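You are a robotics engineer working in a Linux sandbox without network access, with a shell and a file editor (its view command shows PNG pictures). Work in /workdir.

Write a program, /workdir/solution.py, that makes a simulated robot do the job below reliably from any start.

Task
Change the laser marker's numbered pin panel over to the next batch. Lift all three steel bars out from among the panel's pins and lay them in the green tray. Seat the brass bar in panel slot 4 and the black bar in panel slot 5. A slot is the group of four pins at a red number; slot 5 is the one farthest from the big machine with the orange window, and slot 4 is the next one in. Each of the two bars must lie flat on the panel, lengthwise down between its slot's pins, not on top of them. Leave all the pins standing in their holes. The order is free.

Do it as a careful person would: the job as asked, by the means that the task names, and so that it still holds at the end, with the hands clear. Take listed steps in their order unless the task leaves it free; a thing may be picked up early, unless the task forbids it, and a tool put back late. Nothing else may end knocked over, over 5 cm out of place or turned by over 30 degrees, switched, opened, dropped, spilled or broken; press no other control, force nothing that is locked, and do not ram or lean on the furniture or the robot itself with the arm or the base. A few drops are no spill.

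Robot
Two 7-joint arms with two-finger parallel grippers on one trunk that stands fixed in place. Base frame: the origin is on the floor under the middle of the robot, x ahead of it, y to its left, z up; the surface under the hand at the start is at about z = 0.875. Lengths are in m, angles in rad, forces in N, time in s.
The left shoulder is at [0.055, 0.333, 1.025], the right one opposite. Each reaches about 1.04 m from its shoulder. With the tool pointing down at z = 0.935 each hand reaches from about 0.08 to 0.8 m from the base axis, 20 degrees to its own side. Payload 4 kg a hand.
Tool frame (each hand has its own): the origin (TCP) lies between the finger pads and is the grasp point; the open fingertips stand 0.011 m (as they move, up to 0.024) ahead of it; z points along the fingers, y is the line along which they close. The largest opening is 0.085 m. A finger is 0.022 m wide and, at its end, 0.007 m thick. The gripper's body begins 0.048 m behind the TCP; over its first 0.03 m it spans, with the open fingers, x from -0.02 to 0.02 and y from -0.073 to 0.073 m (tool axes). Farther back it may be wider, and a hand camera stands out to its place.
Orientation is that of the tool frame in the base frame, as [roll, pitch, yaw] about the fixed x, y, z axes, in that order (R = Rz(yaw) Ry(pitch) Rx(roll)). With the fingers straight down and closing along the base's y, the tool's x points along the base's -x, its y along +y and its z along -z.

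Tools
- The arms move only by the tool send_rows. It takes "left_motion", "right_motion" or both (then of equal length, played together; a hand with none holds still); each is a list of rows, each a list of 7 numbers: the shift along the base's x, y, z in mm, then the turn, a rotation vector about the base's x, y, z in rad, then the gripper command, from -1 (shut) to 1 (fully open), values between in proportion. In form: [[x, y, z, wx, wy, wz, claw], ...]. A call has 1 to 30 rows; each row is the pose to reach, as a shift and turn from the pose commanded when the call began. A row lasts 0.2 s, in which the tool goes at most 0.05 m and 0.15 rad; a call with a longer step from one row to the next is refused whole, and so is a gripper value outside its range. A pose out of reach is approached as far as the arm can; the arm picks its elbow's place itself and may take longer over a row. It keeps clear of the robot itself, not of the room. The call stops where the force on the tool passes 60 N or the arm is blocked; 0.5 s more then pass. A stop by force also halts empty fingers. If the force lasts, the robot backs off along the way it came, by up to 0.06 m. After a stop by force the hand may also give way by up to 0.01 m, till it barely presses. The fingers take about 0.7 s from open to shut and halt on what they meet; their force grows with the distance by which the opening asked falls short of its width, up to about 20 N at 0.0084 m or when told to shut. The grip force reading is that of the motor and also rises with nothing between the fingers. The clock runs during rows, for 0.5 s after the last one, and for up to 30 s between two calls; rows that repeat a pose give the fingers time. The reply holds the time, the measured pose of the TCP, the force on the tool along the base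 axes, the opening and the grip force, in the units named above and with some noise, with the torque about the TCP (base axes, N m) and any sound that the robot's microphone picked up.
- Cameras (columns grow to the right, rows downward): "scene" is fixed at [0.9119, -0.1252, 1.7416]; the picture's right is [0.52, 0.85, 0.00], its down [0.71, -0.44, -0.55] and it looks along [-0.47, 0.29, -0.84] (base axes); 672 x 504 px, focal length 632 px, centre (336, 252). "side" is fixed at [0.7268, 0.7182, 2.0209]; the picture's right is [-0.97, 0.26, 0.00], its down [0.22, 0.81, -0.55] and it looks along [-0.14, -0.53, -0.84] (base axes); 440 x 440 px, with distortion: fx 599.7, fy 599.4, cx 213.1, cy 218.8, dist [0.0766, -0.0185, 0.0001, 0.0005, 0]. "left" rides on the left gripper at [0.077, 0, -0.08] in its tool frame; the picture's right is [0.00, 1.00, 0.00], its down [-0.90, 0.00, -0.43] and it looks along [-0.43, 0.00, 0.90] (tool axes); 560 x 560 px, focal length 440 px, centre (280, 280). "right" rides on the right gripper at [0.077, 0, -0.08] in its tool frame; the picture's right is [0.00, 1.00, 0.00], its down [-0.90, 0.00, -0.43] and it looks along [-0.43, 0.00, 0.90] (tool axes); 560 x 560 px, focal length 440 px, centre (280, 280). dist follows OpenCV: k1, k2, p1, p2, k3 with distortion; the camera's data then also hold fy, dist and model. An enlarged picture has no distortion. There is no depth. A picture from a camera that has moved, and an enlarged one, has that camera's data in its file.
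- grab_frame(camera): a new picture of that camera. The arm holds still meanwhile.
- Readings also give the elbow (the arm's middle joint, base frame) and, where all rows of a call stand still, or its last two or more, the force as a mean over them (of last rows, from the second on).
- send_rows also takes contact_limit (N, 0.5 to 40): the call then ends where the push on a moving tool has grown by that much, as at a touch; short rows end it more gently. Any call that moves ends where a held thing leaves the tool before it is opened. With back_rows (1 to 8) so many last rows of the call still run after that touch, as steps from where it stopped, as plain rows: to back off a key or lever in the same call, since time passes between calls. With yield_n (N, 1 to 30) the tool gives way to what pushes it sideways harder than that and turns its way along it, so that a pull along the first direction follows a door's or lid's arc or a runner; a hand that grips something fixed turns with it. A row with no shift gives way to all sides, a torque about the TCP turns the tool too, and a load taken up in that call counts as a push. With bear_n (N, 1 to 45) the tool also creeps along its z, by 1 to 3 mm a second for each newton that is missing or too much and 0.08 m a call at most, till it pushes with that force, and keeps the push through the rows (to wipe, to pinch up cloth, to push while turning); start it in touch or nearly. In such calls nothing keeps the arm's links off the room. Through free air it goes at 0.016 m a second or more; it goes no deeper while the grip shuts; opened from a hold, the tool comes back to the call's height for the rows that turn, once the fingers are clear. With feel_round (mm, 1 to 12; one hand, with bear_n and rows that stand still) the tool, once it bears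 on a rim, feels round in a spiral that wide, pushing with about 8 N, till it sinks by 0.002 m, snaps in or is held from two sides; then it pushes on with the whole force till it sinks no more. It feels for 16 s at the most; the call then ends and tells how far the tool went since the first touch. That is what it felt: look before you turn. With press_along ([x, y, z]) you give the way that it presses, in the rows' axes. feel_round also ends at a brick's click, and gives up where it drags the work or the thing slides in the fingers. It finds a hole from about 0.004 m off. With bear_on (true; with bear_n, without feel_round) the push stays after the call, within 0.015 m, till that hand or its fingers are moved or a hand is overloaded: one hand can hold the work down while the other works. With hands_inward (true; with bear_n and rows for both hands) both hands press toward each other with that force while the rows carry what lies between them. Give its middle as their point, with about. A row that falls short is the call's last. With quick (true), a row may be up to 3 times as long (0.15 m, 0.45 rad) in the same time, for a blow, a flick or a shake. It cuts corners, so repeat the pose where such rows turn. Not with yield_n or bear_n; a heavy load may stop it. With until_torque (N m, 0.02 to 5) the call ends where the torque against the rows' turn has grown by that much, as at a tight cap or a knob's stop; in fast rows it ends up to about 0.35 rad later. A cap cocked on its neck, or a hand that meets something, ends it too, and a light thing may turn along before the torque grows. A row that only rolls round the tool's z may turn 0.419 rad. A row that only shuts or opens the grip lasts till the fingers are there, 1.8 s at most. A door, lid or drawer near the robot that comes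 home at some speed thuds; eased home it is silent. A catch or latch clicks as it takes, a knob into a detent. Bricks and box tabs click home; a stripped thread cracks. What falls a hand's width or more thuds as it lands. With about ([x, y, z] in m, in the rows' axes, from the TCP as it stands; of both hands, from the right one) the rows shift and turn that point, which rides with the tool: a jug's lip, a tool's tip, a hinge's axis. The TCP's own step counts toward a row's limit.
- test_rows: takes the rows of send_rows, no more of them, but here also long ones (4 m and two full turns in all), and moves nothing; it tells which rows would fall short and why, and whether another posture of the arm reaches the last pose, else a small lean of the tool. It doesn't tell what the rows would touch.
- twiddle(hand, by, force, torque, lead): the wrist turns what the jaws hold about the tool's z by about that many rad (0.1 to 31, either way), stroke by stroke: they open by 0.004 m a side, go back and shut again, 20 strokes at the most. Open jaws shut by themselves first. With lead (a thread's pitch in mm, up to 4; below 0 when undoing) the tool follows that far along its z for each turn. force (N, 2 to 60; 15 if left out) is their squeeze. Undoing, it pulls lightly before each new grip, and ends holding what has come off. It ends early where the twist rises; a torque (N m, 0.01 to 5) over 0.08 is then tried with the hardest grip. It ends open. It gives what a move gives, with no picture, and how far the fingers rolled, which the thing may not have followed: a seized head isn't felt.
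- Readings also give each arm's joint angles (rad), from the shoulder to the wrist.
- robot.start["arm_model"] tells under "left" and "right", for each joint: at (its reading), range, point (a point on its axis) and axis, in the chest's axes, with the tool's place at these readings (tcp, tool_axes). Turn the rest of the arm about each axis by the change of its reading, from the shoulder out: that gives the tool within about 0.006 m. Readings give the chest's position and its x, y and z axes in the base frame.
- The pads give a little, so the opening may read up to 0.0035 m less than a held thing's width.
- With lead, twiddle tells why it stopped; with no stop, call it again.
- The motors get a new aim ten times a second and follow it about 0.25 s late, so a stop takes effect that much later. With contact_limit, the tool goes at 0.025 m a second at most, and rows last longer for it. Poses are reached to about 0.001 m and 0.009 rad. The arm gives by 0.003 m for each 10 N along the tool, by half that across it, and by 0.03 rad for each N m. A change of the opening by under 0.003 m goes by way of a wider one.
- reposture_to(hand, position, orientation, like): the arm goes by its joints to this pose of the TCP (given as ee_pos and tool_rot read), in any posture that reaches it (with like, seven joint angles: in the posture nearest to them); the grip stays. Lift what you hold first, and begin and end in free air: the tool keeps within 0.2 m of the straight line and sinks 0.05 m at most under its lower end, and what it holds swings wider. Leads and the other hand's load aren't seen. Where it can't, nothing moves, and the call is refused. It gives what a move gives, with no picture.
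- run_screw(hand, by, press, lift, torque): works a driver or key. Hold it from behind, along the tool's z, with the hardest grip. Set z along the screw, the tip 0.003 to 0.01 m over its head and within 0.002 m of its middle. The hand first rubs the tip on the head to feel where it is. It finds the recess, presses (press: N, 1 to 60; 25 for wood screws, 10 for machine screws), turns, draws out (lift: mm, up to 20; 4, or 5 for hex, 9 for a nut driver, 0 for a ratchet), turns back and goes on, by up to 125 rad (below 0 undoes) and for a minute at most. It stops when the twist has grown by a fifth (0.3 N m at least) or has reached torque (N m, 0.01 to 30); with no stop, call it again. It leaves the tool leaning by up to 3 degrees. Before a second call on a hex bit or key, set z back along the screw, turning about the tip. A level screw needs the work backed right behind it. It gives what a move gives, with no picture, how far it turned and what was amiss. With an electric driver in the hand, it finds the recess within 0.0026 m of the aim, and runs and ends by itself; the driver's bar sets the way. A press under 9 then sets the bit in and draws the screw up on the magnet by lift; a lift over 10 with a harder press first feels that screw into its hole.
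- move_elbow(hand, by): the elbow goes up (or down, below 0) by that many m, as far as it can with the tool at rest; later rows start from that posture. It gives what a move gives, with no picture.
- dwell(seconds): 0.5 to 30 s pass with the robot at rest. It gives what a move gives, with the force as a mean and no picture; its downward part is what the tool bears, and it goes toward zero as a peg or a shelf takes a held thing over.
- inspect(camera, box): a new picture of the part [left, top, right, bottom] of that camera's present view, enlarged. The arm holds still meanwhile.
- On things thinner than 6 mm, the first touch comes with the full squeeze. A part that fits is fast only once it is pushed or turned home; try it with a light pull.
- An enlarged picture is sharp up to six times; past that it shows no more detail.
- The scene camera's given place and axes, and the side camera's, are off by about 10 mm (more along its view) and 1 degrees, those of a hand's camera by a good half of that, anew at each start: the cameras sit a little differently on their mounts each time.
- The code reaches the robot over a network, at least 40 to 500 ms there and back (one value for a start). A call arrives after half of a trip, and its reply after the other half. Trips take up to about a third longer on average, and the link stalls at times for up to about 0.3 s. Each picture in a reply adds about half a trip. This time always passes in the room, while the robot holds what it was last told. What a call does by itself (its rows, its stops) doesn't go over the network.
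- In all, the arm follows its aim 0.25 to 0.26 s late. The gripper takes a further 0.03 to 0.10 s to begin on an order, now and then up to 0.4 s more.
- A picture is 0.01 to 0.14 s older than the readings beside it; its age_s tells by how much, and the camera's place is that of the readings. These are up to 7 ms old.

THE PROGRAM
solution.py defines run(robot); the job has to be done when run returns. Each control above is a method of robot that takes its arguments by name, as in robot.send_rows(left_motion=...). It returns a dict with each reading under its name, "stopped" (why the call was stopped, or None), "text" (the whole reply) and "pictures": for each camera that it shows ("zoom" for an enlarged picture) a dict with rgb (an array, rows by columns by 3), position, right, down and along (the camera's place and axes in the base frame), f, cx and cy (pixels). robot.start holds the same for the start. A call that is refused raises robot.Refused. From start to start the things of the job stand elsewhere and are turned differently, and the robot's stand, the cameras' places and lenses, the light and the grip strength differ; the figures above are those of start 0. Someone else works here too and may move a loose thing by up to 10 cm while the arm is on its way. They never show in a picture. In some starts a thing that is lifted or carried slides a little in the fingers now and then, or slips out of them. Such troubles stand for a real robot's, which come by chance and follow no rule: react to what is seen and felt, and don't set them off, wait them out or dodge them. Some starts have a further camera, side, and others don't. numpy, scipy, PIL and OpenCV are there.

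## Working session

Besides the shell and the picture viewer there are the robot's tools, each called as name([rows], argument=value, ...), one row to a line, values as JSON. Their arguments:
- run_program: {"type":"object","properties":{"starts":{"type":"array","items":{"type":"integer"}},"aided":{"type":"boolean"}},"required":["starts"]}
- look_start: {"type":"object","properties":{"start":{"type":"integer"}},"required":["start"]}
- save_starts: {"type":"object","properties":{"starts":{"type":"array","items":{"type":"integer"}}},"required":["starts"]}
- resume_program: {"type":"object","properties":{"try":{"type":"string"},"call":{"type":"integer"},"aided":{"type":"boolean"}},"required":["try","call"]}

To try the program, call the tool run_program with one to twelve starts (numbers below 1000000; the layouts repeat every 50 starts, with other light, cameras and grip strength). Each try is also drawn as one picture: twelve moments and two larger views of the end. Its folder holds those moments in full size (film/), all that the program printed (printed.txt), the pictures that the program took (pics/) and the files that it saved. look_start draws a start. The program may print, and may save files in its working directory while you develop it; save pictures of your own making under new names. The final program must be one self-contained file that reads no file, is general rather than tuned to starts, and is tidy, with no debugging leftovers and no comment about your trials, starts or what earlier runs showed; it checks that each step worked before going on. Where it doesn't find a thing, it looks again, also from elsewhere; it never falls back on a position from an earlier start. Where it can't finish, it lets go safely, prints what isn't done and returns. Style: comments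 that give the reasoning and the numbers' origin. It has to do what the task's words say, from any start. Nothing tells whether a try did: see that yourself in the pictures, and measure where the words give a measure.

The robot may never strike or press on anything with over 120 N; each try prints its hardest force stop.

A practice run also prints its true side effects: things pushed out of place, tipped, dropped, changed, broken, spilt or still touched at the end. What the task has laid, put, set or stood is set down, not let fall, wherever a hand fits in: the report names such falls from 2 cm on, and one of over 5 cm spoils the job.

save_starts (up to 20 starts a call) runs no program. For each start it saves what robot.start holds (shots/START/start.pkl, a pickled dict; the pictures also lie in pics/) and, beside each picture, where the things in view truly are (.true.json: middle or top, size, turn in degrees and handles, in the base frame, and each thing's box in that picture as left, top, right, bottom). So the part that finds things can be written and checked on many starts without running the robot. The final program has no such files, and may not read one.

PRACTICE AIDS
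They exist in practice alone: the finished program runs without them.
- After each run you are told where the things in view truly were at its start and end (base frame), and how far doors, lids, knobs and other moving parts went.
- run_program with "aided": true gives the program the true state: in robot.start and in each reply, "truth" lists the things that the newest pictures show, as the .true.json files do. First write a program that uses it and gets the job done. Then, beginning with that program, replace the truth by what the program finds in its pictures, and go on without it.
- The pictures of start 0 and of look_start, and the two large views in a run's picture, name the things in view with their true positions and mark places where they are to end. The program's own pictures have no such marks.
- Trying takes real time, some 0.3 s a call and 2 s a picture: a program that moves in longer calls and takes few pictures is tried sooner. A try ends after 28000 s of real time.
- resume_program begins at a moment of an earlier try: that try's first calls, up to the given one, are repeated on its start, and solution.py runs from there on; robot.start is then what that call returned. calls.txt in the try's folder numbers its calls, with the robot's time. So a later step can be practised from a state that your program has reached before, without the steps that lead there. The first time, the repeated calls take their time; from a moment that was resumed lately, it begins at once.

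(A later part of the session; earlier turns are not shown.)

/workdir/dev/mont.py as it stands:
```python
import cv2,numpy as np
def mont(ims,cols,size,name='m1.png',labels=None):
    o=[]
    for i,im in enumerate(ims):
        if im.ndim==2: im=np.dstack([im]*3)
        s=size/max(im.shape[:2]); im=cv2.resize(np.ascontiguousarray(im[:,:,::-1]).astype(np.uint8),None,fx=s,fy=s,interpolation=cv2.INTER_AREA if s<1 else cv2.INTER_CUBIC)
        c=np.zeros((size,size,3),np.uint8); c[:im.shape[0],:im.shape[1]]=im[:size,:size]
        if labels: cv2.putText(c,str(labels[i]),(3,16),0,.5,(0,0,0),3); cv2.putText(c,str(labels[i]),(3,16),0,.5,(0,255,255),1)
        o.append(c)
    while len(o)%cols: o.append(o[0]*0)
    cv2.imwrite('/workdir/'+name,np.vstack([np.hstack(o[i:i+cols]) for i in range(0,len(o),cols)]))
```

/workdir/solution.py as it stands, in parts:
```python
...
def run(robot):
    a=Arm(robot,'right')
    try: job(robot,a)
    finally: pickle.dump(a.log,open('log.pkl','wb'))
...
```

```bash
cd /workdir; mkdir -p src; cat > src/10_geometry.py <<'E'


# ---------------------------------------------------------------- geometry

def ahead(heading):
    """The level unit vector of a heading."""
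    return np.array([np.cos(heading), np.sin(heading), 0.0])


def wrap(angle, period=2 * np.pi):
    return (angle + period / 2) % period - period / 2


def at_height(point, z):
    return np.array([point[0], point[1], z])


def level_distance(a, b):
    return float(np.hypot(a[0] - b[0], a[1] - b[1]))


def inside(points, area, margin=0.0):
    """Whether points lie in area = (x min, x max, y min, y max), shrunk by margin."""
    x, y = points[..., 0], points[..., 1]
    return ((x > area[0] + margin) & (x < area[1] - margin)
            & (y > area[2] + margin) & (y < area[3] - margin))


def outline(area, heights, spacing, radius=0.0):
    """Points round an area with corners of that radius, once at each height."""
    x0, x1, y0, y1 = np.add(area, [radius, -radius, radius, -radius])
    corners = np.array([[x1, y1], [x0, y1], [x0, y0], [x1, y0]])
    ring = []
    for k, corner in enumerate(corners):
        turns = np.linspace(k, k + 1, int(2 * radius / spacing) + 2) * np.pi / 2
        arc = corner + radius * np.column_stack([np.cos(turns), np.sin(turns)])
        side = corners[(k + 1) % 4] - corner
        steps = np.linspace(0, 1, int(np.linalg.norm(side) / spacing) + 2)
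        ring += [arc, arc[-1] + steps[:, None] * side]
    ring = np.vstack(ring)
    return np.vstack([np.column_stack([ring, np.full(len(ring), z)]) for z in heights])


def box_corners(box):
    """The eight corners of box = (x min, x max, y min, y max, z min, z max)."""
    return np.array(list(itertools.product(*np.reshape(box, (3, 2)))))


class Frame:
    """A level frame in the base frame: x along its heading, z up."""

    def __init__(self, origin, heading):
        self.origin = np.array(origin, float)
        self.heading = float(heading)
        self.axes = np.column_stack([ahead(heading), ahead(heading + np.pi / 2), UP])

    def to_base(self, points):
        return np.asarray(points, float) @ self.axes.T + self.origin

    def to_local(self, points):
        return (np.asarray(points, float) - self.origin) @ self.axes


def tip_reach(opening):
    """How far the fingertips stand ahead of the TCP. They swing on links of 57.5 mm,
    which gives the data sheet's 11 mm when open and TIP when nearly shut."""
    link = 0.0575
    return TIP - link + np.sqrt(link ** 2 - (opening / 2 - 0.0057) ** 2)


def hand_boxes(opening):
    """The hand as boxes in tool axes, for y >= 0 (it is symmetric). Fingers and body
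    follow the data sheet; the rest is measured in side views of the hand."""
    half, tip = opening / 2, tip_reach(opening)
    return np.array([
        [-0.011, 0.011, half, half + 0.007, tip - 0.008, tip],             # fingertip
        [-0.011, 0.011, half, half + 0.013, tip - 0.038, tip - 0.008],     # finger
        [-0.014, 0.014, half, half + 0.020, tip - 0.046, tip - 0.038],     # its root
        [-0.016, 0.016, half, half + 0.036, tip - 0.068, tip - 0.046],     # its links
        [-0.020, 0.020, 0.0, 0.065 + 0.1 * opening, -0.090, -0.048],       # body
        [-0.046, 0.046, 0.0, 0.046, -0.320, -0.075],                       # wrist
        [-0.062, -0.030, 0.0, 0.022, -0.110, -0.068],                      # plug housing
        [0.040, 0.112, 0.0, 0.022, -0.122, -0.070],                        # camera
        [0.040, 0.098, 0.0, 0.048, -0.182, -0.138]])                       # wrist sensor


class Pose(NamedTuple):
    """A pose of the hand. The fingers close level and at right angles to the heading;
    they lean from straight down towards the heading, with the camera on the upper side.
    point is where their lowest corners meet when they are shut."""
    point: np.ndarray
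    heading: float
    lean: float

    @property
    def axes(self):
        forward = ahead(self.heading)
        x = np.cos(self.lean) * forward + np.sin(self.lean) * UP
        z = np.sin(self.lean) * forward - np.cos(self.lean) * UP
        return np.column_stack([x, ahead(self.heading - np.pi / 2), z])

    @property
    def tcp(self):
        return self.point - self.axes @ CORNER

    def shifted(self, shift):
        return self._replace(point=self.point + shift)

    def at(self, z):
        return self._replace(point=at_height(self.point, z))

    def towards(self, other, share):
        return Pose(*(a + share * (b - a) for a, b in zip(self, other)))


def camera_pose(place, heading, lean):
    """The pose that puts the hand camera at a place."""
    axes = Pose(place, heading, lean).axes
    return Pose(place + axes @ (CORNER - CAMERA), heading, lean)
E
cat > src/00_head.py <<'E'
"""Change the laser marker's pin panel over to the next batch."""
import itertools
from typing import NamedTuple

import cv2
import numpy as np
from scipy.optimize import least_squares
from scipy.spatial.transform import Rotation

UP = np.array([0.0, 0.0, 1.0])
DEG = np.pi / 180

# The hand, in tool axes.
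TIP = 0.0247                                # nearly shut fingertips, found by touch
CORNER = np.array([-0.011, 0.0, TIP])       # their lowest corner when the hand leans
CAMERA = np.array([0.077, 0.0, -0.08])
CAMERA_LEAN = np.arcsin(0.43)               # at this lean the camera looks straight down
WIDEST = 0.085

# The parts, as measured in calibrated pictures.
BAR_LENGTH, BAR_WIDTH, BAR_THICKNESS = 0.070, 0.013, 0.006
TRAY_AREA = (-0.095, 0.095, -0.050, 0.050)
TRAY_HEIGHT, TRAY_WALL = 0.012, 0.004       # the floor is as thick as the wall

# The station's shape, measured the same way, in the panel's frame: the origin is on the
# panel in the middle of slot 3, x runs along the slots away from their red numbers, and
# y points to slot 5. Where the station stands is found anew in every run.
SLOT_PITCH = 0.07155
SLOTS = {n: np.array([0.0, (n - 3) * SLOT_PITCH, 0.0]) for n in range(1, 6)}
PINS = np.array([slot + [x, y, 0] for slot in SLOTS.values()
                 for x in (-0.0262, 0.0262) for y in (-0.0107, 0.0107)])
PIN_RADIUS, PIN_HEIGHT = 0.003, 0.009
HOLES = np.array([slot + [x, y, 0] for slot in SLOTS.values()
                  for x in (-0.1366, -0.0825) for y in (-0.0107, 0.0107)])
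SCREWS = np.array([[-0.1456, -0.1098, 0], [-0.1456, -0.0015, 0], [-0.1456, 0.1068, 0],
                   [0.0320, -0.1098, 0], [0.0320, 0.1068, 0]])
NUMBERS = np.array([slot + [-0.0595, -0.0014, 0] for slot in SLOTS.values()])
PANEL_AREA, PANEL_CORNER = (-0.171, 0.062, -0.178, 0.175), 0.030
PANEL_HEIGHT = 0.087                        # above the table
TABLE_AREA = (-0.515, 0.070, -0.228, 0.220)
KNOB, KNOB_RADIUS = np.array([-0.379, -0.142, 0.004 - PANEL_HEIGHT]), 0.018
TABLE_Z = 0.875                             # from the task; only a first guess
E
cat > src/20_camera.py <<'E'


# ---------------------------------------------------------------- pictures

class View:
    """A picture from the hand camera. mount is how the camera really sits against its
    given place: a shift and a rotation vector, both in the camera's axes."""

    def __init__(self, picture, opening, mount):
        self.rgb = np.asarray(picture["rgb"], np.float32)
        self.focal = picture["f"]
        self.centre = np.array([picture["cx"], picture["cy"]]) - 0.5    # as pixel indices
        self.given_place = np.array(picture["position"], float)
        self.given_axes = np.column_stack([picture[k] for k in ("right", "down", "along")])
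        self.set_mount(mount)
        self.free = self._free_of_fingers(opening)

    def set_mount(self, mount):
        self.place = self.given_place + self.given_axes @ mount[:3]
        self.axes = self.given_axes @ Rotation.from_rotvec(mount[3:]).as_matrix()

    def project(self, points):
        seen = (points - self.place) @ self.axes
        return seen[..., :2] / np.maximum(seen[..., 2:], 1e-3) * self.focal + self.centre

    def on_level(self, pixels, z):
        """Where the rays through these pixels meet the height z."""
        flat = (np.reshape(pixels, (-1, 2)) - self.centre) / self.focal
        rays = np.column_stack([flat, np.ones(len(flat))]) @ self.axes.T
        return self.place + rays * (z - self.place[2]) / np.minimum(rays[:, 2:], -1e-3)

    def _free_of_fingers(self, opening):
        """A mask of the pixels that the hand's own fingers leave free."""
        sin, cos = np.sin(CAMERA_LEAN), np.cos(CAMERA_LEAN)
        camera_in_tool = np.array([[0, -cos, -sin], [1, 0, 0], [0, -sin, cos]])
        hidden = np.zeros(self.rgb.shape[:2], np.uint8)
        for box, side in itertools.product(hand_boxes(opening)[:4], (1, -1)):
            corners = (box_corners(box) * [1, side, 1] - CAMERA) @ camera_in_tool
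            pixels = self.project(self.given_place + corners @ self.given_axes.T)
            cv2.fillConvexPoly(hidden, cv2.convexHull(pixels.astype(np.int32)), 1)
        return 1.0 - cv2.dilate(hidden, np.ones((11, 11), np.uint8)).astype(np.float32)

    def from_above(self, image, frame, area, scale):
        """An image of this view redrawn on a frame's level, as if seen from straight
        above: columns along x, rows along y, scale metres a pixel."""
        size = [int(round((area[k + 1] - area[k]) / scale)) + 1 for k in (0, 2)]
        first = frame.to_base([area[0], area[2], 0]) - self.place
        seen = self.axes.T @ np.column_stack([frame.axes[:, :2] * scale, first])
        lens = np.array([[self.focal, 0, self.centre[0]], [0, self.focal, self.centre[1]],
                         [0, 0, 1]])
        return cv2.warpPerspective(image, lens @ seen, size,
                                   flags=cv2.INTER_LINEAR | cv2.WARP_INVERSE_MAP)

    def shows(self, points):
        """Which of the points are in the picture and not behind a finger."""
        column, row = np.round(self.project(points)).astype(int).T
        rows, columns = self.free.shape
        within = (column >= 4) & (column < columns - 4) & (row >= 4) & (row < rows - 4)
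        return within & (self.free[row % rows, column % columns] > 0)
E
cat > src/30_panel.py <<'E'


# ---------------------------------------------------------------- finding the panel

def dark_spots(view):
    """The centres of small round dark spots, in pixels. The panel's empty holes stay
    under 0.3 of their surroundings' brightness in any light, unlike its shiny pins."""
    grey = view.rgb.mean(axis=2)
    wider_than_a_hole = cv2.getStructuringElement(cv2.MORPH_ELLIPSE, (31, 31))
    ground = cv2.morphologyEx(cv2.GaussianBlur(grey, (0, 0), 1), cv2.MORPH_CLOSE,
                              wider_than_a_hole)
    ratio = grey / np.maximum(ground, 1)
    count, labels, stats, _ = cv2.connectedComponentsWithStats((ratio < 0.6).astype(np.uint8))
    spots = []
    for label in range(1, count):
        x, y, width, height, size = stats[label]
        if not 8 <= size <= 500 or max(width, height) > 1.7 * min(width, height):
            continue
        if size < 0.6 * width * height or min(x, y) < 3:
            continue
        window = np.s_[y - 2:y + height + 2, x - 2:x + width + 2]
        if ratio[window].shape != (height + 4, width + 4) or view.free[window].min() < 1:
            continue
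        # Weighting the blurred rim by its darkness gives the centre to about 0.1 px.
        blob = cv2.dilate((labels[window] == label).astype(np.uint8), np.ones((3, 3), np.uint8))
        weight = np.clip((0.8 - ratio[window]) / 0.4, 0, 1) * blob
        rows, columns = np.mgrid[window]
        spots.append([np.average(columns, weights=weight), np.average(rows, weights=weight)])
    return np.reshape(spots, (-1, 2))


def red_discs(view):
    """The centres of red patches, in pixels. Glare pales the numbers' discs to pink, so
    redness counts from 0.12 above the picture's own colour cast."""
    red, green, _ = cv2.GaussianBlur(view.rgb, (0, 0), 1).transpose(2, 0, 1)
    redness = (red - green) / (red + 10)
    mask = (redness > np.median(redness) + 0.12).astype(np.uint8)
    contours, _ = cv2.findContours(mask, cv2.RETR_EXTERNAL, cv2.CHAIN_APPROX_NONE)
    circles = [cv2.minEnclosingCircle(c)[0] for c in contours if cv2.contourArea(c) > 100]
    return np.reshape(circles, (-1, 2))


def nearest(points, others):
    """For each point the index of the nearest of the others, and how far off that is."""
    if len(others) == 0:
        return np.zeros(len(points), int), np.full(len(points), np.inf)
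    distances = np.linalg.norm(points[:, None, :2] - others[None, :, :2], axis=2)
    return distances.argmin(axis=1), distances.min(axis=1)


def match_panel(view, z, expected=None):
    """Lay the panel's pattern over the spots of a view. Returns the panel's frame, the
    holes that were seen and their pixels, or None. The pattern repeats from slot to slot,
    so without an expected frame nearly all of it has to be in view."""
    pixels = dark_spots(view)
    spots, discs = view.on_level(pixels, z), view.on_level(red_discs(view), z)
    pair = HOLES[1] - HOLES[0]
    best, best_score = None, 0
    for first, second in itertools.permutations(spots, 2):
        if abs(level_distance(first, second) - pair[1]) > 0.003:
            continue
        heading = np.arctan2(*(second - first)[1::-1]) - np.pi / 2
        for hole in HOLES[::2]:
            frame = Frame(first - Frame([0, 0, 0], heading).to_base(hole), heading)
            if expected is not None and (level_distance(frame.origin, expected.origin) > 0.03
                                         or abs(wrap(heading - expected.heading)) > 10 * DEG):
                continue
            score = ((nearest(frame.to_base(np.vstack([HOLES, SCREWS])), spots)[1] < 0.006).sum()
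                     + 2 * (nearest(frame.to_base(NUMBERS), discs)[1] < 0.008).sum())
            if score > best_score:
                best, best_score = frame, score
    if best is None:
        return None
    # One pair gives the heading only roughly: refit it to all the holes that matched.
    for _ in range(2):
        index, distance = nearest(best.to_base(HOLES), spots)
        seen = distance < 0.007
        if seen.sum() < 4:
            return None
        model, found = HOLES[seen], spots[index[seen]]
        as_complex = [(p - p.mean(axis=0)) @ [1, 1j, 0] for p in (model, found)]
        heading = np.angle(np.vdot(*as_complex))
        best = Frame((found - Frame([0, 0, 0], heading).to_base(model)).mean(axis=0), heading)
    # 17 holes can't be had from four slots' worth of the pattern.
    numbers = (nearest(best.to_base(NUMBERS), discs)[1] < 0.008).sum()
    if seen.sum() < 8 or expected is None and (seen.sum() < 17 or numbers < 1):
        return None
    return best, model, pixels[index[seen]]


def calibrate(sightings, panel):
    """Fit the camera's mount and the panel's frame to (view, holes, pixels) taken from
    different sides. Returns both and the median error in pixels."""
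    def errors(values):
        frame = Frame(values[6:9], values[9])
        parts = []
        for view, holes, pixels in sightings:
            view.set_mount(values[:6])
            parts.append((view.project(frame.to_base(holes)) - pixels).ravel())
        # The mount is known to about 6 mm and 0.01 rad: a weak pull keeps the fit sane.
        return np.concatenate(parts + [values[:6] / 0.02])

    first = np.r_[np.zeros(6), panel.origin, panel.heading]
    values = least_squares(errors, first, loss="soft_l1", f_scale=0.5, x_scale=0.001).x
    return values[:6], Frame(values[6:9], values[9]), np.median(np.abs(errors(values)[:-6]))
E
cat > build.sh <<'E'
#!/bin/bash
# build.sh [dev]: join the parts; with dev, append the logging wrapper
cd /workdir; cat src/[0-9]*.py > lib.py
if [ "$1" = lib ]; then exit; fi
cp lib.py solution.py
if [ -n "$1" ]; then cat dev/wrap.py >> solution.py; fi
if [ -n "$2" ]; then cat $2 >> solution.py; fi
E
chmod +x build.sh; ./build.sh lib; cat > dev/t1.py <<'E'
import sys,pickle,time; sys.path[:0]=['/workdir','/workdir/dev']
from lib import *
from mont import mont
def load(s):
    L=pickle.load(open(f'/workdir/runs/005_start{s}/log.pkl','rb'))
    V=[View(l['pic'],l['opening'],np.zeros(6)) for l in L[:5]]
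    t=time.time(); m=match_panel(V[0],.962); p=m[0]; S=[(V[0],*m[1:])]
    for v in V[1:]:
        m=match_panel(v,.962,p); S.append((v,*m[1:]))
    mount,panel,e=calibrate(S[1:],p)
    return L,mount,panel,e,S
if __name__=='__main__':
  for s in (0,20,26):
    L,mount,panel,e,S=load(s)
    print(s,[len(x[1]) for x in S],np.round(mount*1000,2),np.round(panel.origin,4),round(panel.heading/DEG,3),round(e,3),np.round(panel.to_base(SLOTS[4]),4),np.round(panel.to_base(SLOTS[5]),4))
    for sub in ([0,1,2,3,4],[1,2,3],[2,3,4],[0,2,3]):
        m2,p2,e2=calibrate([S[i] for i in sub],panel); print('   ',sub,np.round((m2-mount)*1000,2),np.round(panel.to_local(p2.to_base(SLOTS[5]))*1000-SLOTS[5]*1000,2))
  ims=[]
  L,mount,panel,e,S=load(20)
  def draw(v,fr,area,scale,pts=(),lines=()):
    im=v.from_above(v.rgb*(.6+.4*v.free[...,None]),fr,area,scale).copy()
    for p,r in pts: cv2.circle(im,(int(round((p[0]-area[0])/scale*16)),int(round((p[1]-area[2])/scale*16))),int(r/scale*16),(255,0,255),1,cv2.LINE_AA,4)
    return im
  v=View(L[1]['pic'],L[1]['opening'],mount)
  ims.append(draw(v,panel,(-.2,.2,-.2,.2),.0006,[(p,.0005) for p in outline(PANEL_AREA,[0],.01,PANEL_CORNER)]+[(p,.005) for p in SCREWS]+[(p,.013) for p in NUMBERS]))
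  v=View(L[5]['pic'],L[5]['opening'],mount); tb=Frame(panel.origin-UP*PANEL_HEIGHT,panel.heading)
  ims.append(draw(v,tb,(-.6,-.1,-.25,.25),.00075,[(p,.0005) for p in outline(TABLE_AREA,[0],.01,.03)]+[(KNOB,KNOB_RADIUS)]))
  tp=Frame(panel.origin+UP*PIN_HEIGHT,panel.heading)
  for i,n in ((28,5),(12,3),(16,2),(22,4)):
    v=View(L[i]['pic'],L[i]['opening'],mount); y=SLOTS[n][1]
    ims.append(draw(v,tp,(-.042,.042,y-.042,y+.042),.000125,[(p,.0026) for p in PINS]+[(p,.0002) for p in outline((-.035,.035,y-.0065,y+.0065),[0],.004)]))
  mont(ims,3,660)
E
python3 dev/t1.py
```

```text
0 [20, 19, 16, 16, 9] [-4.24 -2.13  2.88 -0.94  5.57 -3.05] [0.7374 0.1611 0.9604] 44.821 0.064 [0.687  0.2118 0.9604] [0.6365 0.2626 0.9604]
    [0, 1, 2, 3, 4] [ 0.15  0.06 -0.15  0.35 -0.67 -0.31] [-0.06  0.03  0.13]
    [1, 2, 3] [-0.11 -0.12 -0.15 -0.3   0.33 -3.34] [-0.49  0.26  0.16]
    [2, 3, 4] [-0.26  0.96  3.15  0.05  0.8   1.09] [ 0.2   0.03 -3.28]
    [0, 2, 3] [ 0.1  -0.63 -2.32  0.25 -0.32 -6.92] [-1.02  0.46  2.42]
20 [20, 20, 15, 14, 9] [-3.51  4.14  4.99  6.62 -3.94  8.02] [0.8101 0.1611 0.9672] 45.096 0.064 [0.7594 0.2116 0.9672] [0.7087 0.2621 0.9672]
    [0, 1, 2, 3, 4] [-0.22  0.77  2.13  0.7   0.64  0.8 ] [ 0.13  0.02 -2.21]
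    [1, 2, 3] [ 0.04  0.4   0.83  0.64 -0.27  2.01] [ 0.28 -0.12 -0.85]
    [2, 3, 4] [  0.77  -2.97 -10.14   0.05  -1.96  -3.1 ] [-0.63 -0.13 10.51]
    [0, 2, 3] [-0.08  0.66  0.97  1.57  0.21  3.3 ] [ 0.45 -0.22 -1.  ]
26 [20, 19, 16, 16, 9] [  2.01   0.37  -1.97   1.31   4.17 -12.34] [0.7379 0.2329 0.9661] 45.044 0.121 [0.6872 0.2834 0.9661] [0.6366 0.334  0.9661]
    [0, 1, 2, 3, 4] [-0.01  0.43  0.93  0.67 -0.12  0.21] [ 0.03  0.03 -0.93]
    [1, 2, 3] [  0.65   1.24   3.02   1.43  -3.14 -12.78] [-1.92  1.38 -3.19]
    [2, 3, 4] [-0.07 -0.49 -3.08  2.02  0.93 -1.83] [-0.29 -0.03  3.25]
    [0, 2, 3] [-0.09  1.09  2.98  0.68  0.12 -3.17] [-0.47  0.49 -3.22]
```

View /workdir/m1.png

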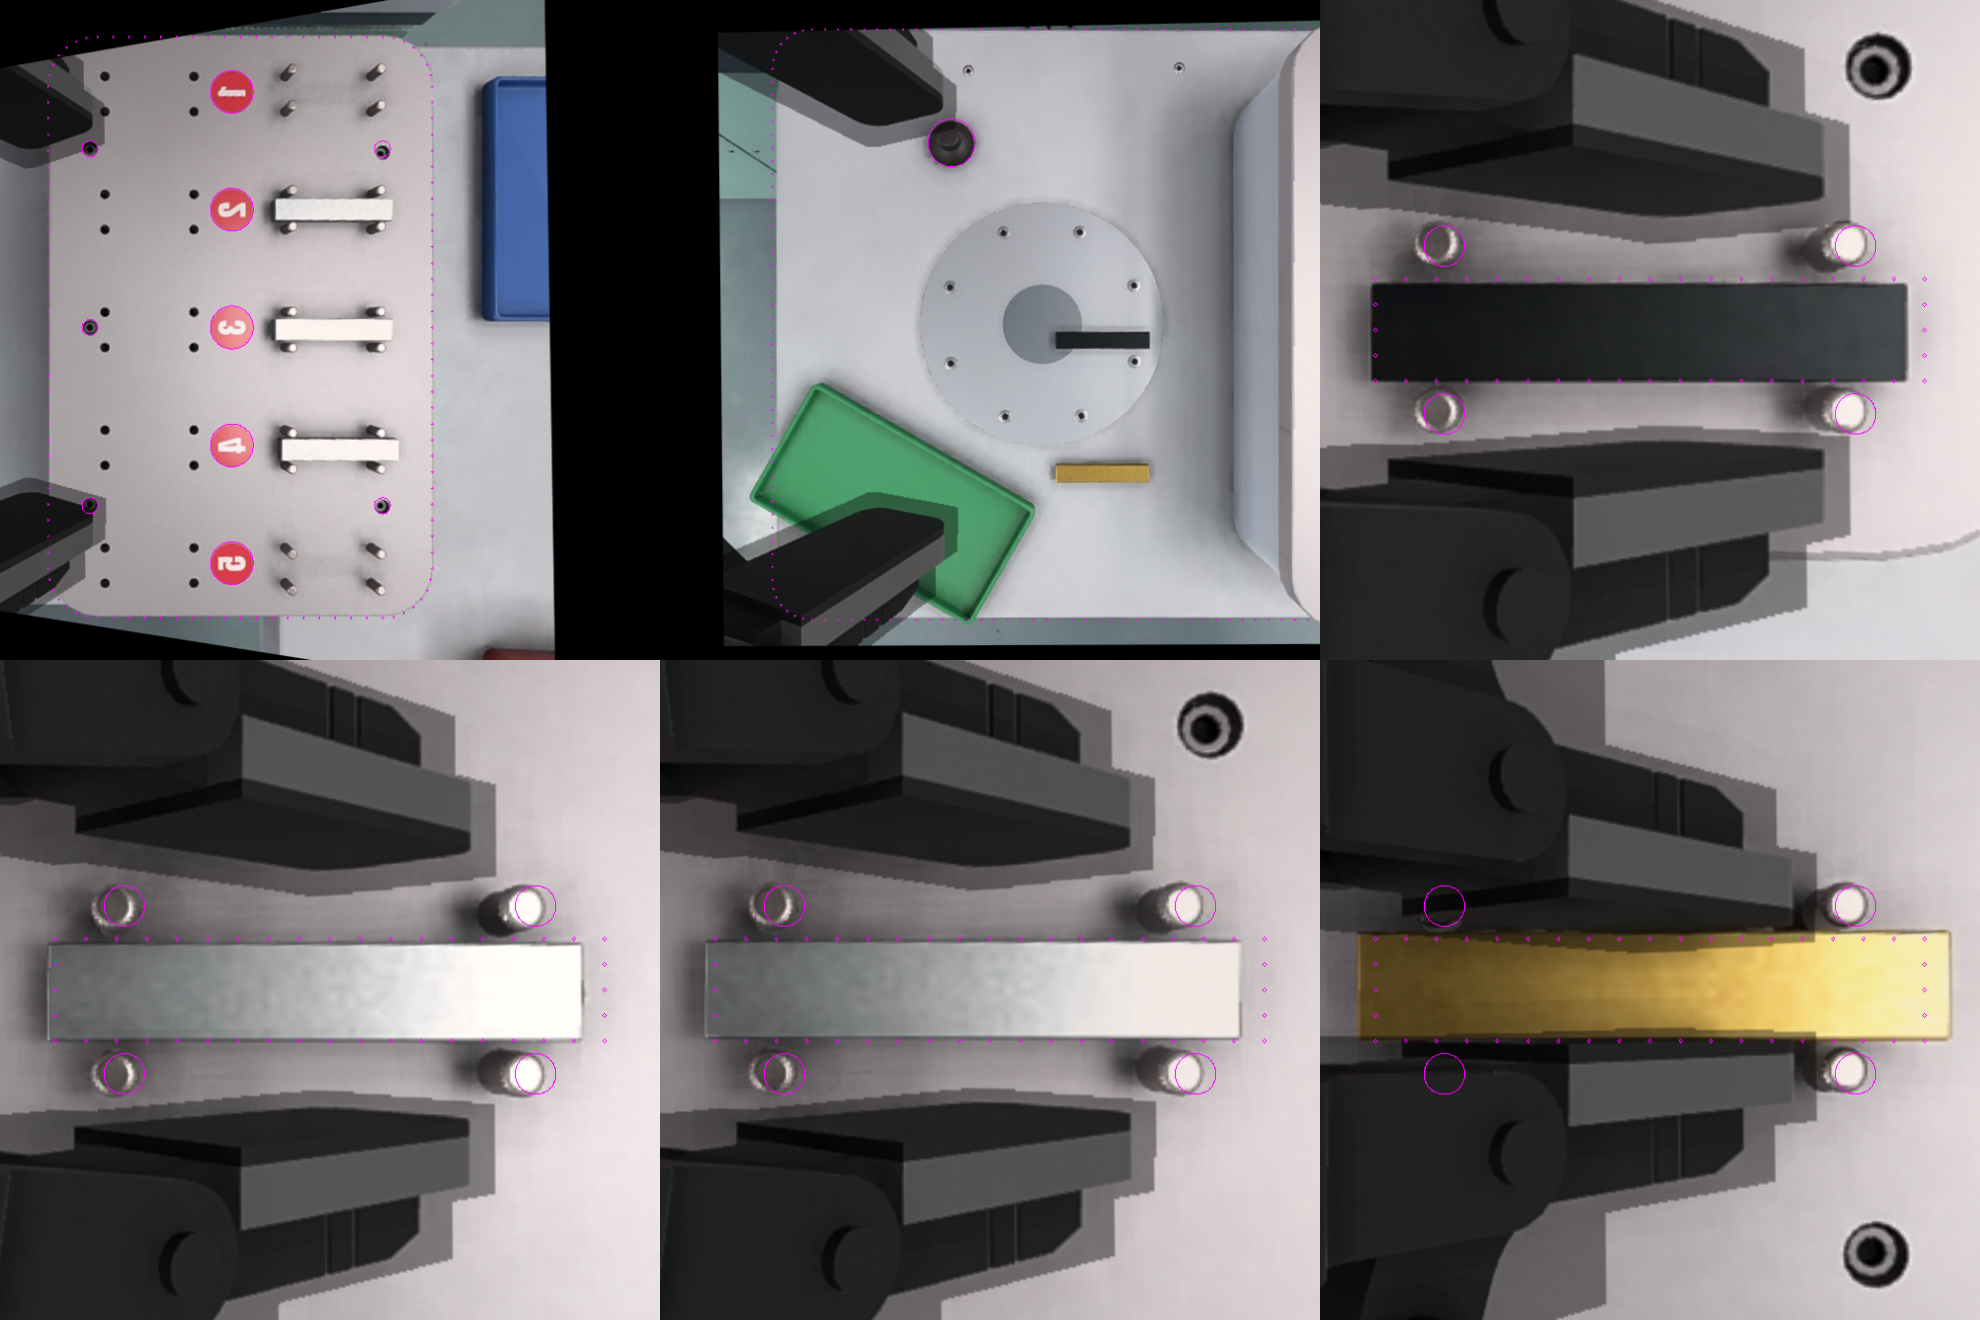

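```bash
cd /workdir && ls -la . src dev runs | head -80 && cat build.sh && cat src/00_head.py src/10_geometry.py
```

```text
.:
total 5856
drwxr-xr-x  8 agent agent    4096 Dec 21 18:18 .
drwxr-xr-x 22 root  root     4096 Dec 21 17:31 ..
-rwxr-xr-x  1 agent agent     281 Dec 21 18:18 build.sh
drwxr-xr-x  2 agent agent    4096 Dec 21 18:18 dev
-rw-r--r--  1 agent agent   15420 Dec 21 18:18 lib.py
-rw-r--r--  1 agent agent 2022717 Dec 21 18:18 m1.png
-rw-r--r--  1 agent agent 3903744 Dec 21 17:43 m2.png
drwxr-xr-x  2 agent agent    4096 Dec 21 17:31 pics
drwxr-xr-x  8 agent agent    4096 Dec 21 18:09 runs
drwxr-xr-x 32 agent agent    4096 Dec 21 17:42 shots
-rw-r--r--  1 agent agent    6255 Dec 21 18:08 solution.py
drwxr-xr-x  2 agent agent    4096 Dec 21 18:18 src
drwxr-xr-x  3 agent agent    4096 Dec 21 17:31 start0
-rw-r--r--  1 agent agent     594 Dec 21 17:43 summ.py

dev:
total 40
drwxr-xr-x 2 agent agent 4096 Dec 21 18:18 .
drwxr-xr-x 8 agent agent 4096 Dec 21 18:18 ..
-rw-r--r-- 1 agent agent 7059 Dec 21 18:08 aided1.py
-rw-r--r-- 1 agent agent 3675 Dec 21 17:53 ba.py
-rw-r--r-- 1 agent agent  320 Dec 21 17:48 g.py
-rw-r--r-- 1 agent agent  224 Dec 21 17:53 he0.npy
-rw-r--r-- 1 agent agent 1423 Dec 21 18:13 meas.py
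-rw-r--r-- 1 agent agent  709 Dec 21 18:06 mont.py
-rw-r--r-- 1 agent agent 2042 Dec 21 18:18 t1.py

runs:
total 32
drwxr-xr-x 8 agent agent 4096 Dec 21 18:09 .
drwxr-xr-x 8 agent agent 4096 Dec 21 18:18 ..
drwxr-xr-x 4 agent agent 4096 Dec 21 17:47 003_start0
drwxr-xr-x 4 agent agent 4096 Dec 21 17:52 004_start0
drwxr-xr-x 4 agent agent 4096 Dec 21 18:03 005_start0
drwxr-xr-x 4 agent agent 4096 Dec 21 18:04 005_start20
drwxr-xr-x 4 agent agent 4096 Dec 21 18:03 005_start26
drwxr-xr-x 4 agent agent 4096 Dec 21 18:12 006_start11

src:
total 32
drwxr-xr-x 2 agent agent 4096 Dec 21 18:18 .
drwxr-xr-x 8 agent agent 4096 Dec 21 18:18 ..
-rw-r--r-- 1 agent agent 2070 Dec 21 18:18 00_head.py
-rw-r--r-- 1 agent agent 4675 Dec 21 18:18 10_geometry.py
-rw-r--r-- 1 agent agent 3227 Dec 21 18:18 20_camera.py
-rw-r--r-- 1 agent agent 5448 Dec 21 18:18 30_panel.py
#!/bin/bash
# build.sh [dev]: join the parts; with dev, append the logging wrapper
cd /workdir; cat src/[0-9]*.py > lib.py
if [ "$1" = lib ]; then exit; fi
cp lib.py solution.py
if [ -n "$1" ]; then cat dev/wrap.py >> solution.py; fi
if [ -n "$2" ]; then cat $2 >> solution.py; fi
"""Change the laser marker's pin panel over to the next batch."""
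import itertools
from typing import NamedTuple

import cv2
import numpy as np
from scipy.optimize import least_squares
from scipy.spatial.transform import Rotation

UP = np.array([0.0, 0.0, 1.0])
DEG = np.pi / 180

# The hand, in tool axes.
TIP = 0.0247                                # nearly shut fingertips, found by touch
CORNER = np.array([-0.011, 0.0, TIP])       # their lowest corner when the hand leans
CAMERA = np.array([0.077, 0.0, -0.08])
CAMERA_LEAN = np.arcsin(0.43)               # at this lean the camera looks straight down
WIDEST = 0.085

# The parts, as measured in calibrated pictures.
BAR_LENGTH, BAR_WIDTH, BAR_THICKNESS = 0.070, 0.013, 0.006
TRAY_AREA = (-0.095, 0.095, -0.050, 0.050)
TRAY_HEIGHT, TRAY_WALL = 0.012, 0.004       # the floor is as thick as the wall

# The station's shape, measured the same way, in the panel's frame: the origin is on the
# panel in the middle of slot 3, x runs along the slots away from their red numbers, and
# y points to slot 5. Where the station stands is found anew in every run.
SLOT_PITCH = 0.07155
SLOTS = {n: np.array([0.0, (n - 3) * SLOT_PITCH, 0.0]) for n in range(1, 6)}
PINS = np.array([slot + [x, y, 0] for slot in SLOTS.values()
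                 for x in (-0.0262, 0.0262) for y in (-0.0107, 0.0107)])
PIN_RADIUS, PIN_HEIGHT = 0.003, 0.009
HOLES = np.array([slot + [x, y, 0] for slot in SLOTS.values()
                  for x in (-0.1366, -0.0825) for y in (-0.0107, 0.0107)])
SCREWS = np.array([[-0.1456, -0.1098, 0], [-0.1456, -0.0015, 0], [-0.1456, 0.1068, 0],
                   [0.0320, -0.1098, 0], [0.0320, 0.1068, 0]])
NUMBERS = np.array([slot + [-0.0595, -0.0014, 0] for slot in SLOTS.values()])
PANEL_AREA, PANEL_CORNER = (-0.171, 0.062, -0.178, 0.175), 0.030
PANEL_HEIGHT = 0.087                        # above the table
TABLE_AREA = (-0.515, 0.070, -0.228, 0.220)
KNOB, KNOB_RADIUS = np.array([-0.379, -0.142, 0.004 - PANEL_HEIGHT]), 0.018
TABLE_Z = 0.875                             # from the task; only a first guess


# ---------------------------------------------------------------- geometry

def ahead(heading):
    """The level unit vector of a heading."""
    return np.array([np.cos(heading), np.sin(heading), 0.0])


def wrap(angle, period=2 * np.pi):
    return (angle + period / 2) % period - period / 2


def at_height(point, z):
    return np.array([point[0], point[1], z])


def level_distance(a, b):
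    return float(np.hypot(a[0] - b[0], a[1] - b[1]))


def inside(points, area, margin=0.0):
    """Whether points lie in area = (x min, x max, y min, y max), shrunk by margin."""
    x, y = points[..., 0], points[..., 1]
    return ((x > area[0] + margin) & (x < area[1] - margin)
            & (y > area[2] + margin) & (y < area[3] - margin))


def outline(area, heights, spacing, radius=0.0):
    """Points round an area with corners of that radius, once at each height."""
    x0, x1, y0, y1 = np.add(area, [radius, -radius, radius, -radius])
    corners = np.array([[x1, y1], [x0, y1], [x0, y0], [x1, y0]])
    ring = []
    for k, corner in enumerate(corners):
        turns = np.linspace(k, k + 1, int(2 * radius / spacing) + 2) * np.pi / 2
        arc = corner + radius * np.column_stack([np.cos(turns), np.sin(turns)])
        side = corners[(k + 1) % 4] - corner
        steps = np.linspace(0, 1, int(np.linalg.norm(side) / spacing) + 2)
        ring += [arc, arc[-1] + steps[:, None] * side]
    ring = np.vstack(ring)
    return np.vstack([np.column_stack([ring, np.full(len(ring), z)]) for z in heights])


def box_corners(box):
    """The eight corners of box = (x min, x max, y min, y max, z min, z max)."""
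    return np.array(list(itertools.product(*np.reshape(box, (3, 2)))))


class Frame:
    """A level frame in the base frame: x along its heading, z up."""

    def __init__(self, origin, heading):
        self.origin = np.array(origin, float)
        self.heading = float(heading)
        self.axes = np.column_stack([ahead(heading), ahead(heading + np.pi / 2), UP])

    def to_base(self, points):
        return np.asarray(points, float) @ self.axes.T + self.origin

    def to_local(self, points):
        return (np.asarray(points, float) - self.origin) @ self.axes


def tip_reach(opening):
    """How far the fingertips stand ahead of the TCP. They swing on links of 57.5 mm,
    which gives the data sheet's 11 mm when open and TIP when nearly shut."""
    link = 0.0575
    return TIP - link + np.sqrt(link ** 2 - (opening / 2 - 0.0057) ** 2)


def hand_boxes(opening):
    """The hand as boxes in tool axes, for y >= 0 (it is symmetric). Fingers and body
    follow the data sheet; the rest is measured in side views of the hand."""
    half, tip = opening / 2, tip_reach(opening)
    return np.array([
        [-0.011, 0.011, half, half + 0.007, tip - 0.008, tip],             # fingertip
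        [-0.011, 0.011, half, half + 0.013, tip - 0.038, tip - 0.008],     # finger
        [-0.014, 0.014, half, half + 0.020, tip - 0.046, tip - 0.038],     # its root
        [-0.016, 0.016, half, half + 0.036, tip - 0.068, tip - 0.046],     # its links
        [-0.020, 0.020, 0.0, 0.065 + 0.1 * opening, -0.090, -0.048],       # body
        [-0.046, 0.046, 0.0, 0.046, -0.320, -0.075],                       # wrist
        [-0.062, -0.030, 0.0, 0.022, -0.110, -0.068],                      # plug housing
        [0.040, 0.112, 0.0, 0.022, -0.122, -0.070],                        # camera
        [0.040, 0.098, 0.0, 0.048, -0.182, -0.138]])                       # wrist sensor


class Pose(NamedTuple):
    """A pose of the hand. The fingers close level and at right angles to the heading;
    they lean from straight down towards the heading, with the camera on the upper side.
    point is where their lowest corners meet when they are shut."""
    point: np.ndarray
    heading: float
    lean: float

    @property
    def axes(self):
        forward = ahead(self.heading)
        x = np.cos(self.lean) * forward + np.sin(self.lean) * UP
        z = np.sin(self.lean) * forward - np.cos(self.lean) * UP
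        return np.column_stack([x, ahead(self.heading - np.pi / 2), z])

    @property
    def tcp(self):
        return self.point - self.axes @ CORNER

    def shifted(self, shift):
        return self._replace(point=self.point + shift)

    def at(self, z):
        return self._replace(point=at_height(self.point, z))

    def towards(self, other, share):
        return Pose(*(a + share * (b - a) for a, b in zip(self, other)))


def camera_pose(place, heading, lean):
    """The pose that puts the hand camera at a place."""
    axes = Pose(place, heading, lean).axes
    return Pose(place + axes @ (CORNER - CAMERA), heading, lean)
```

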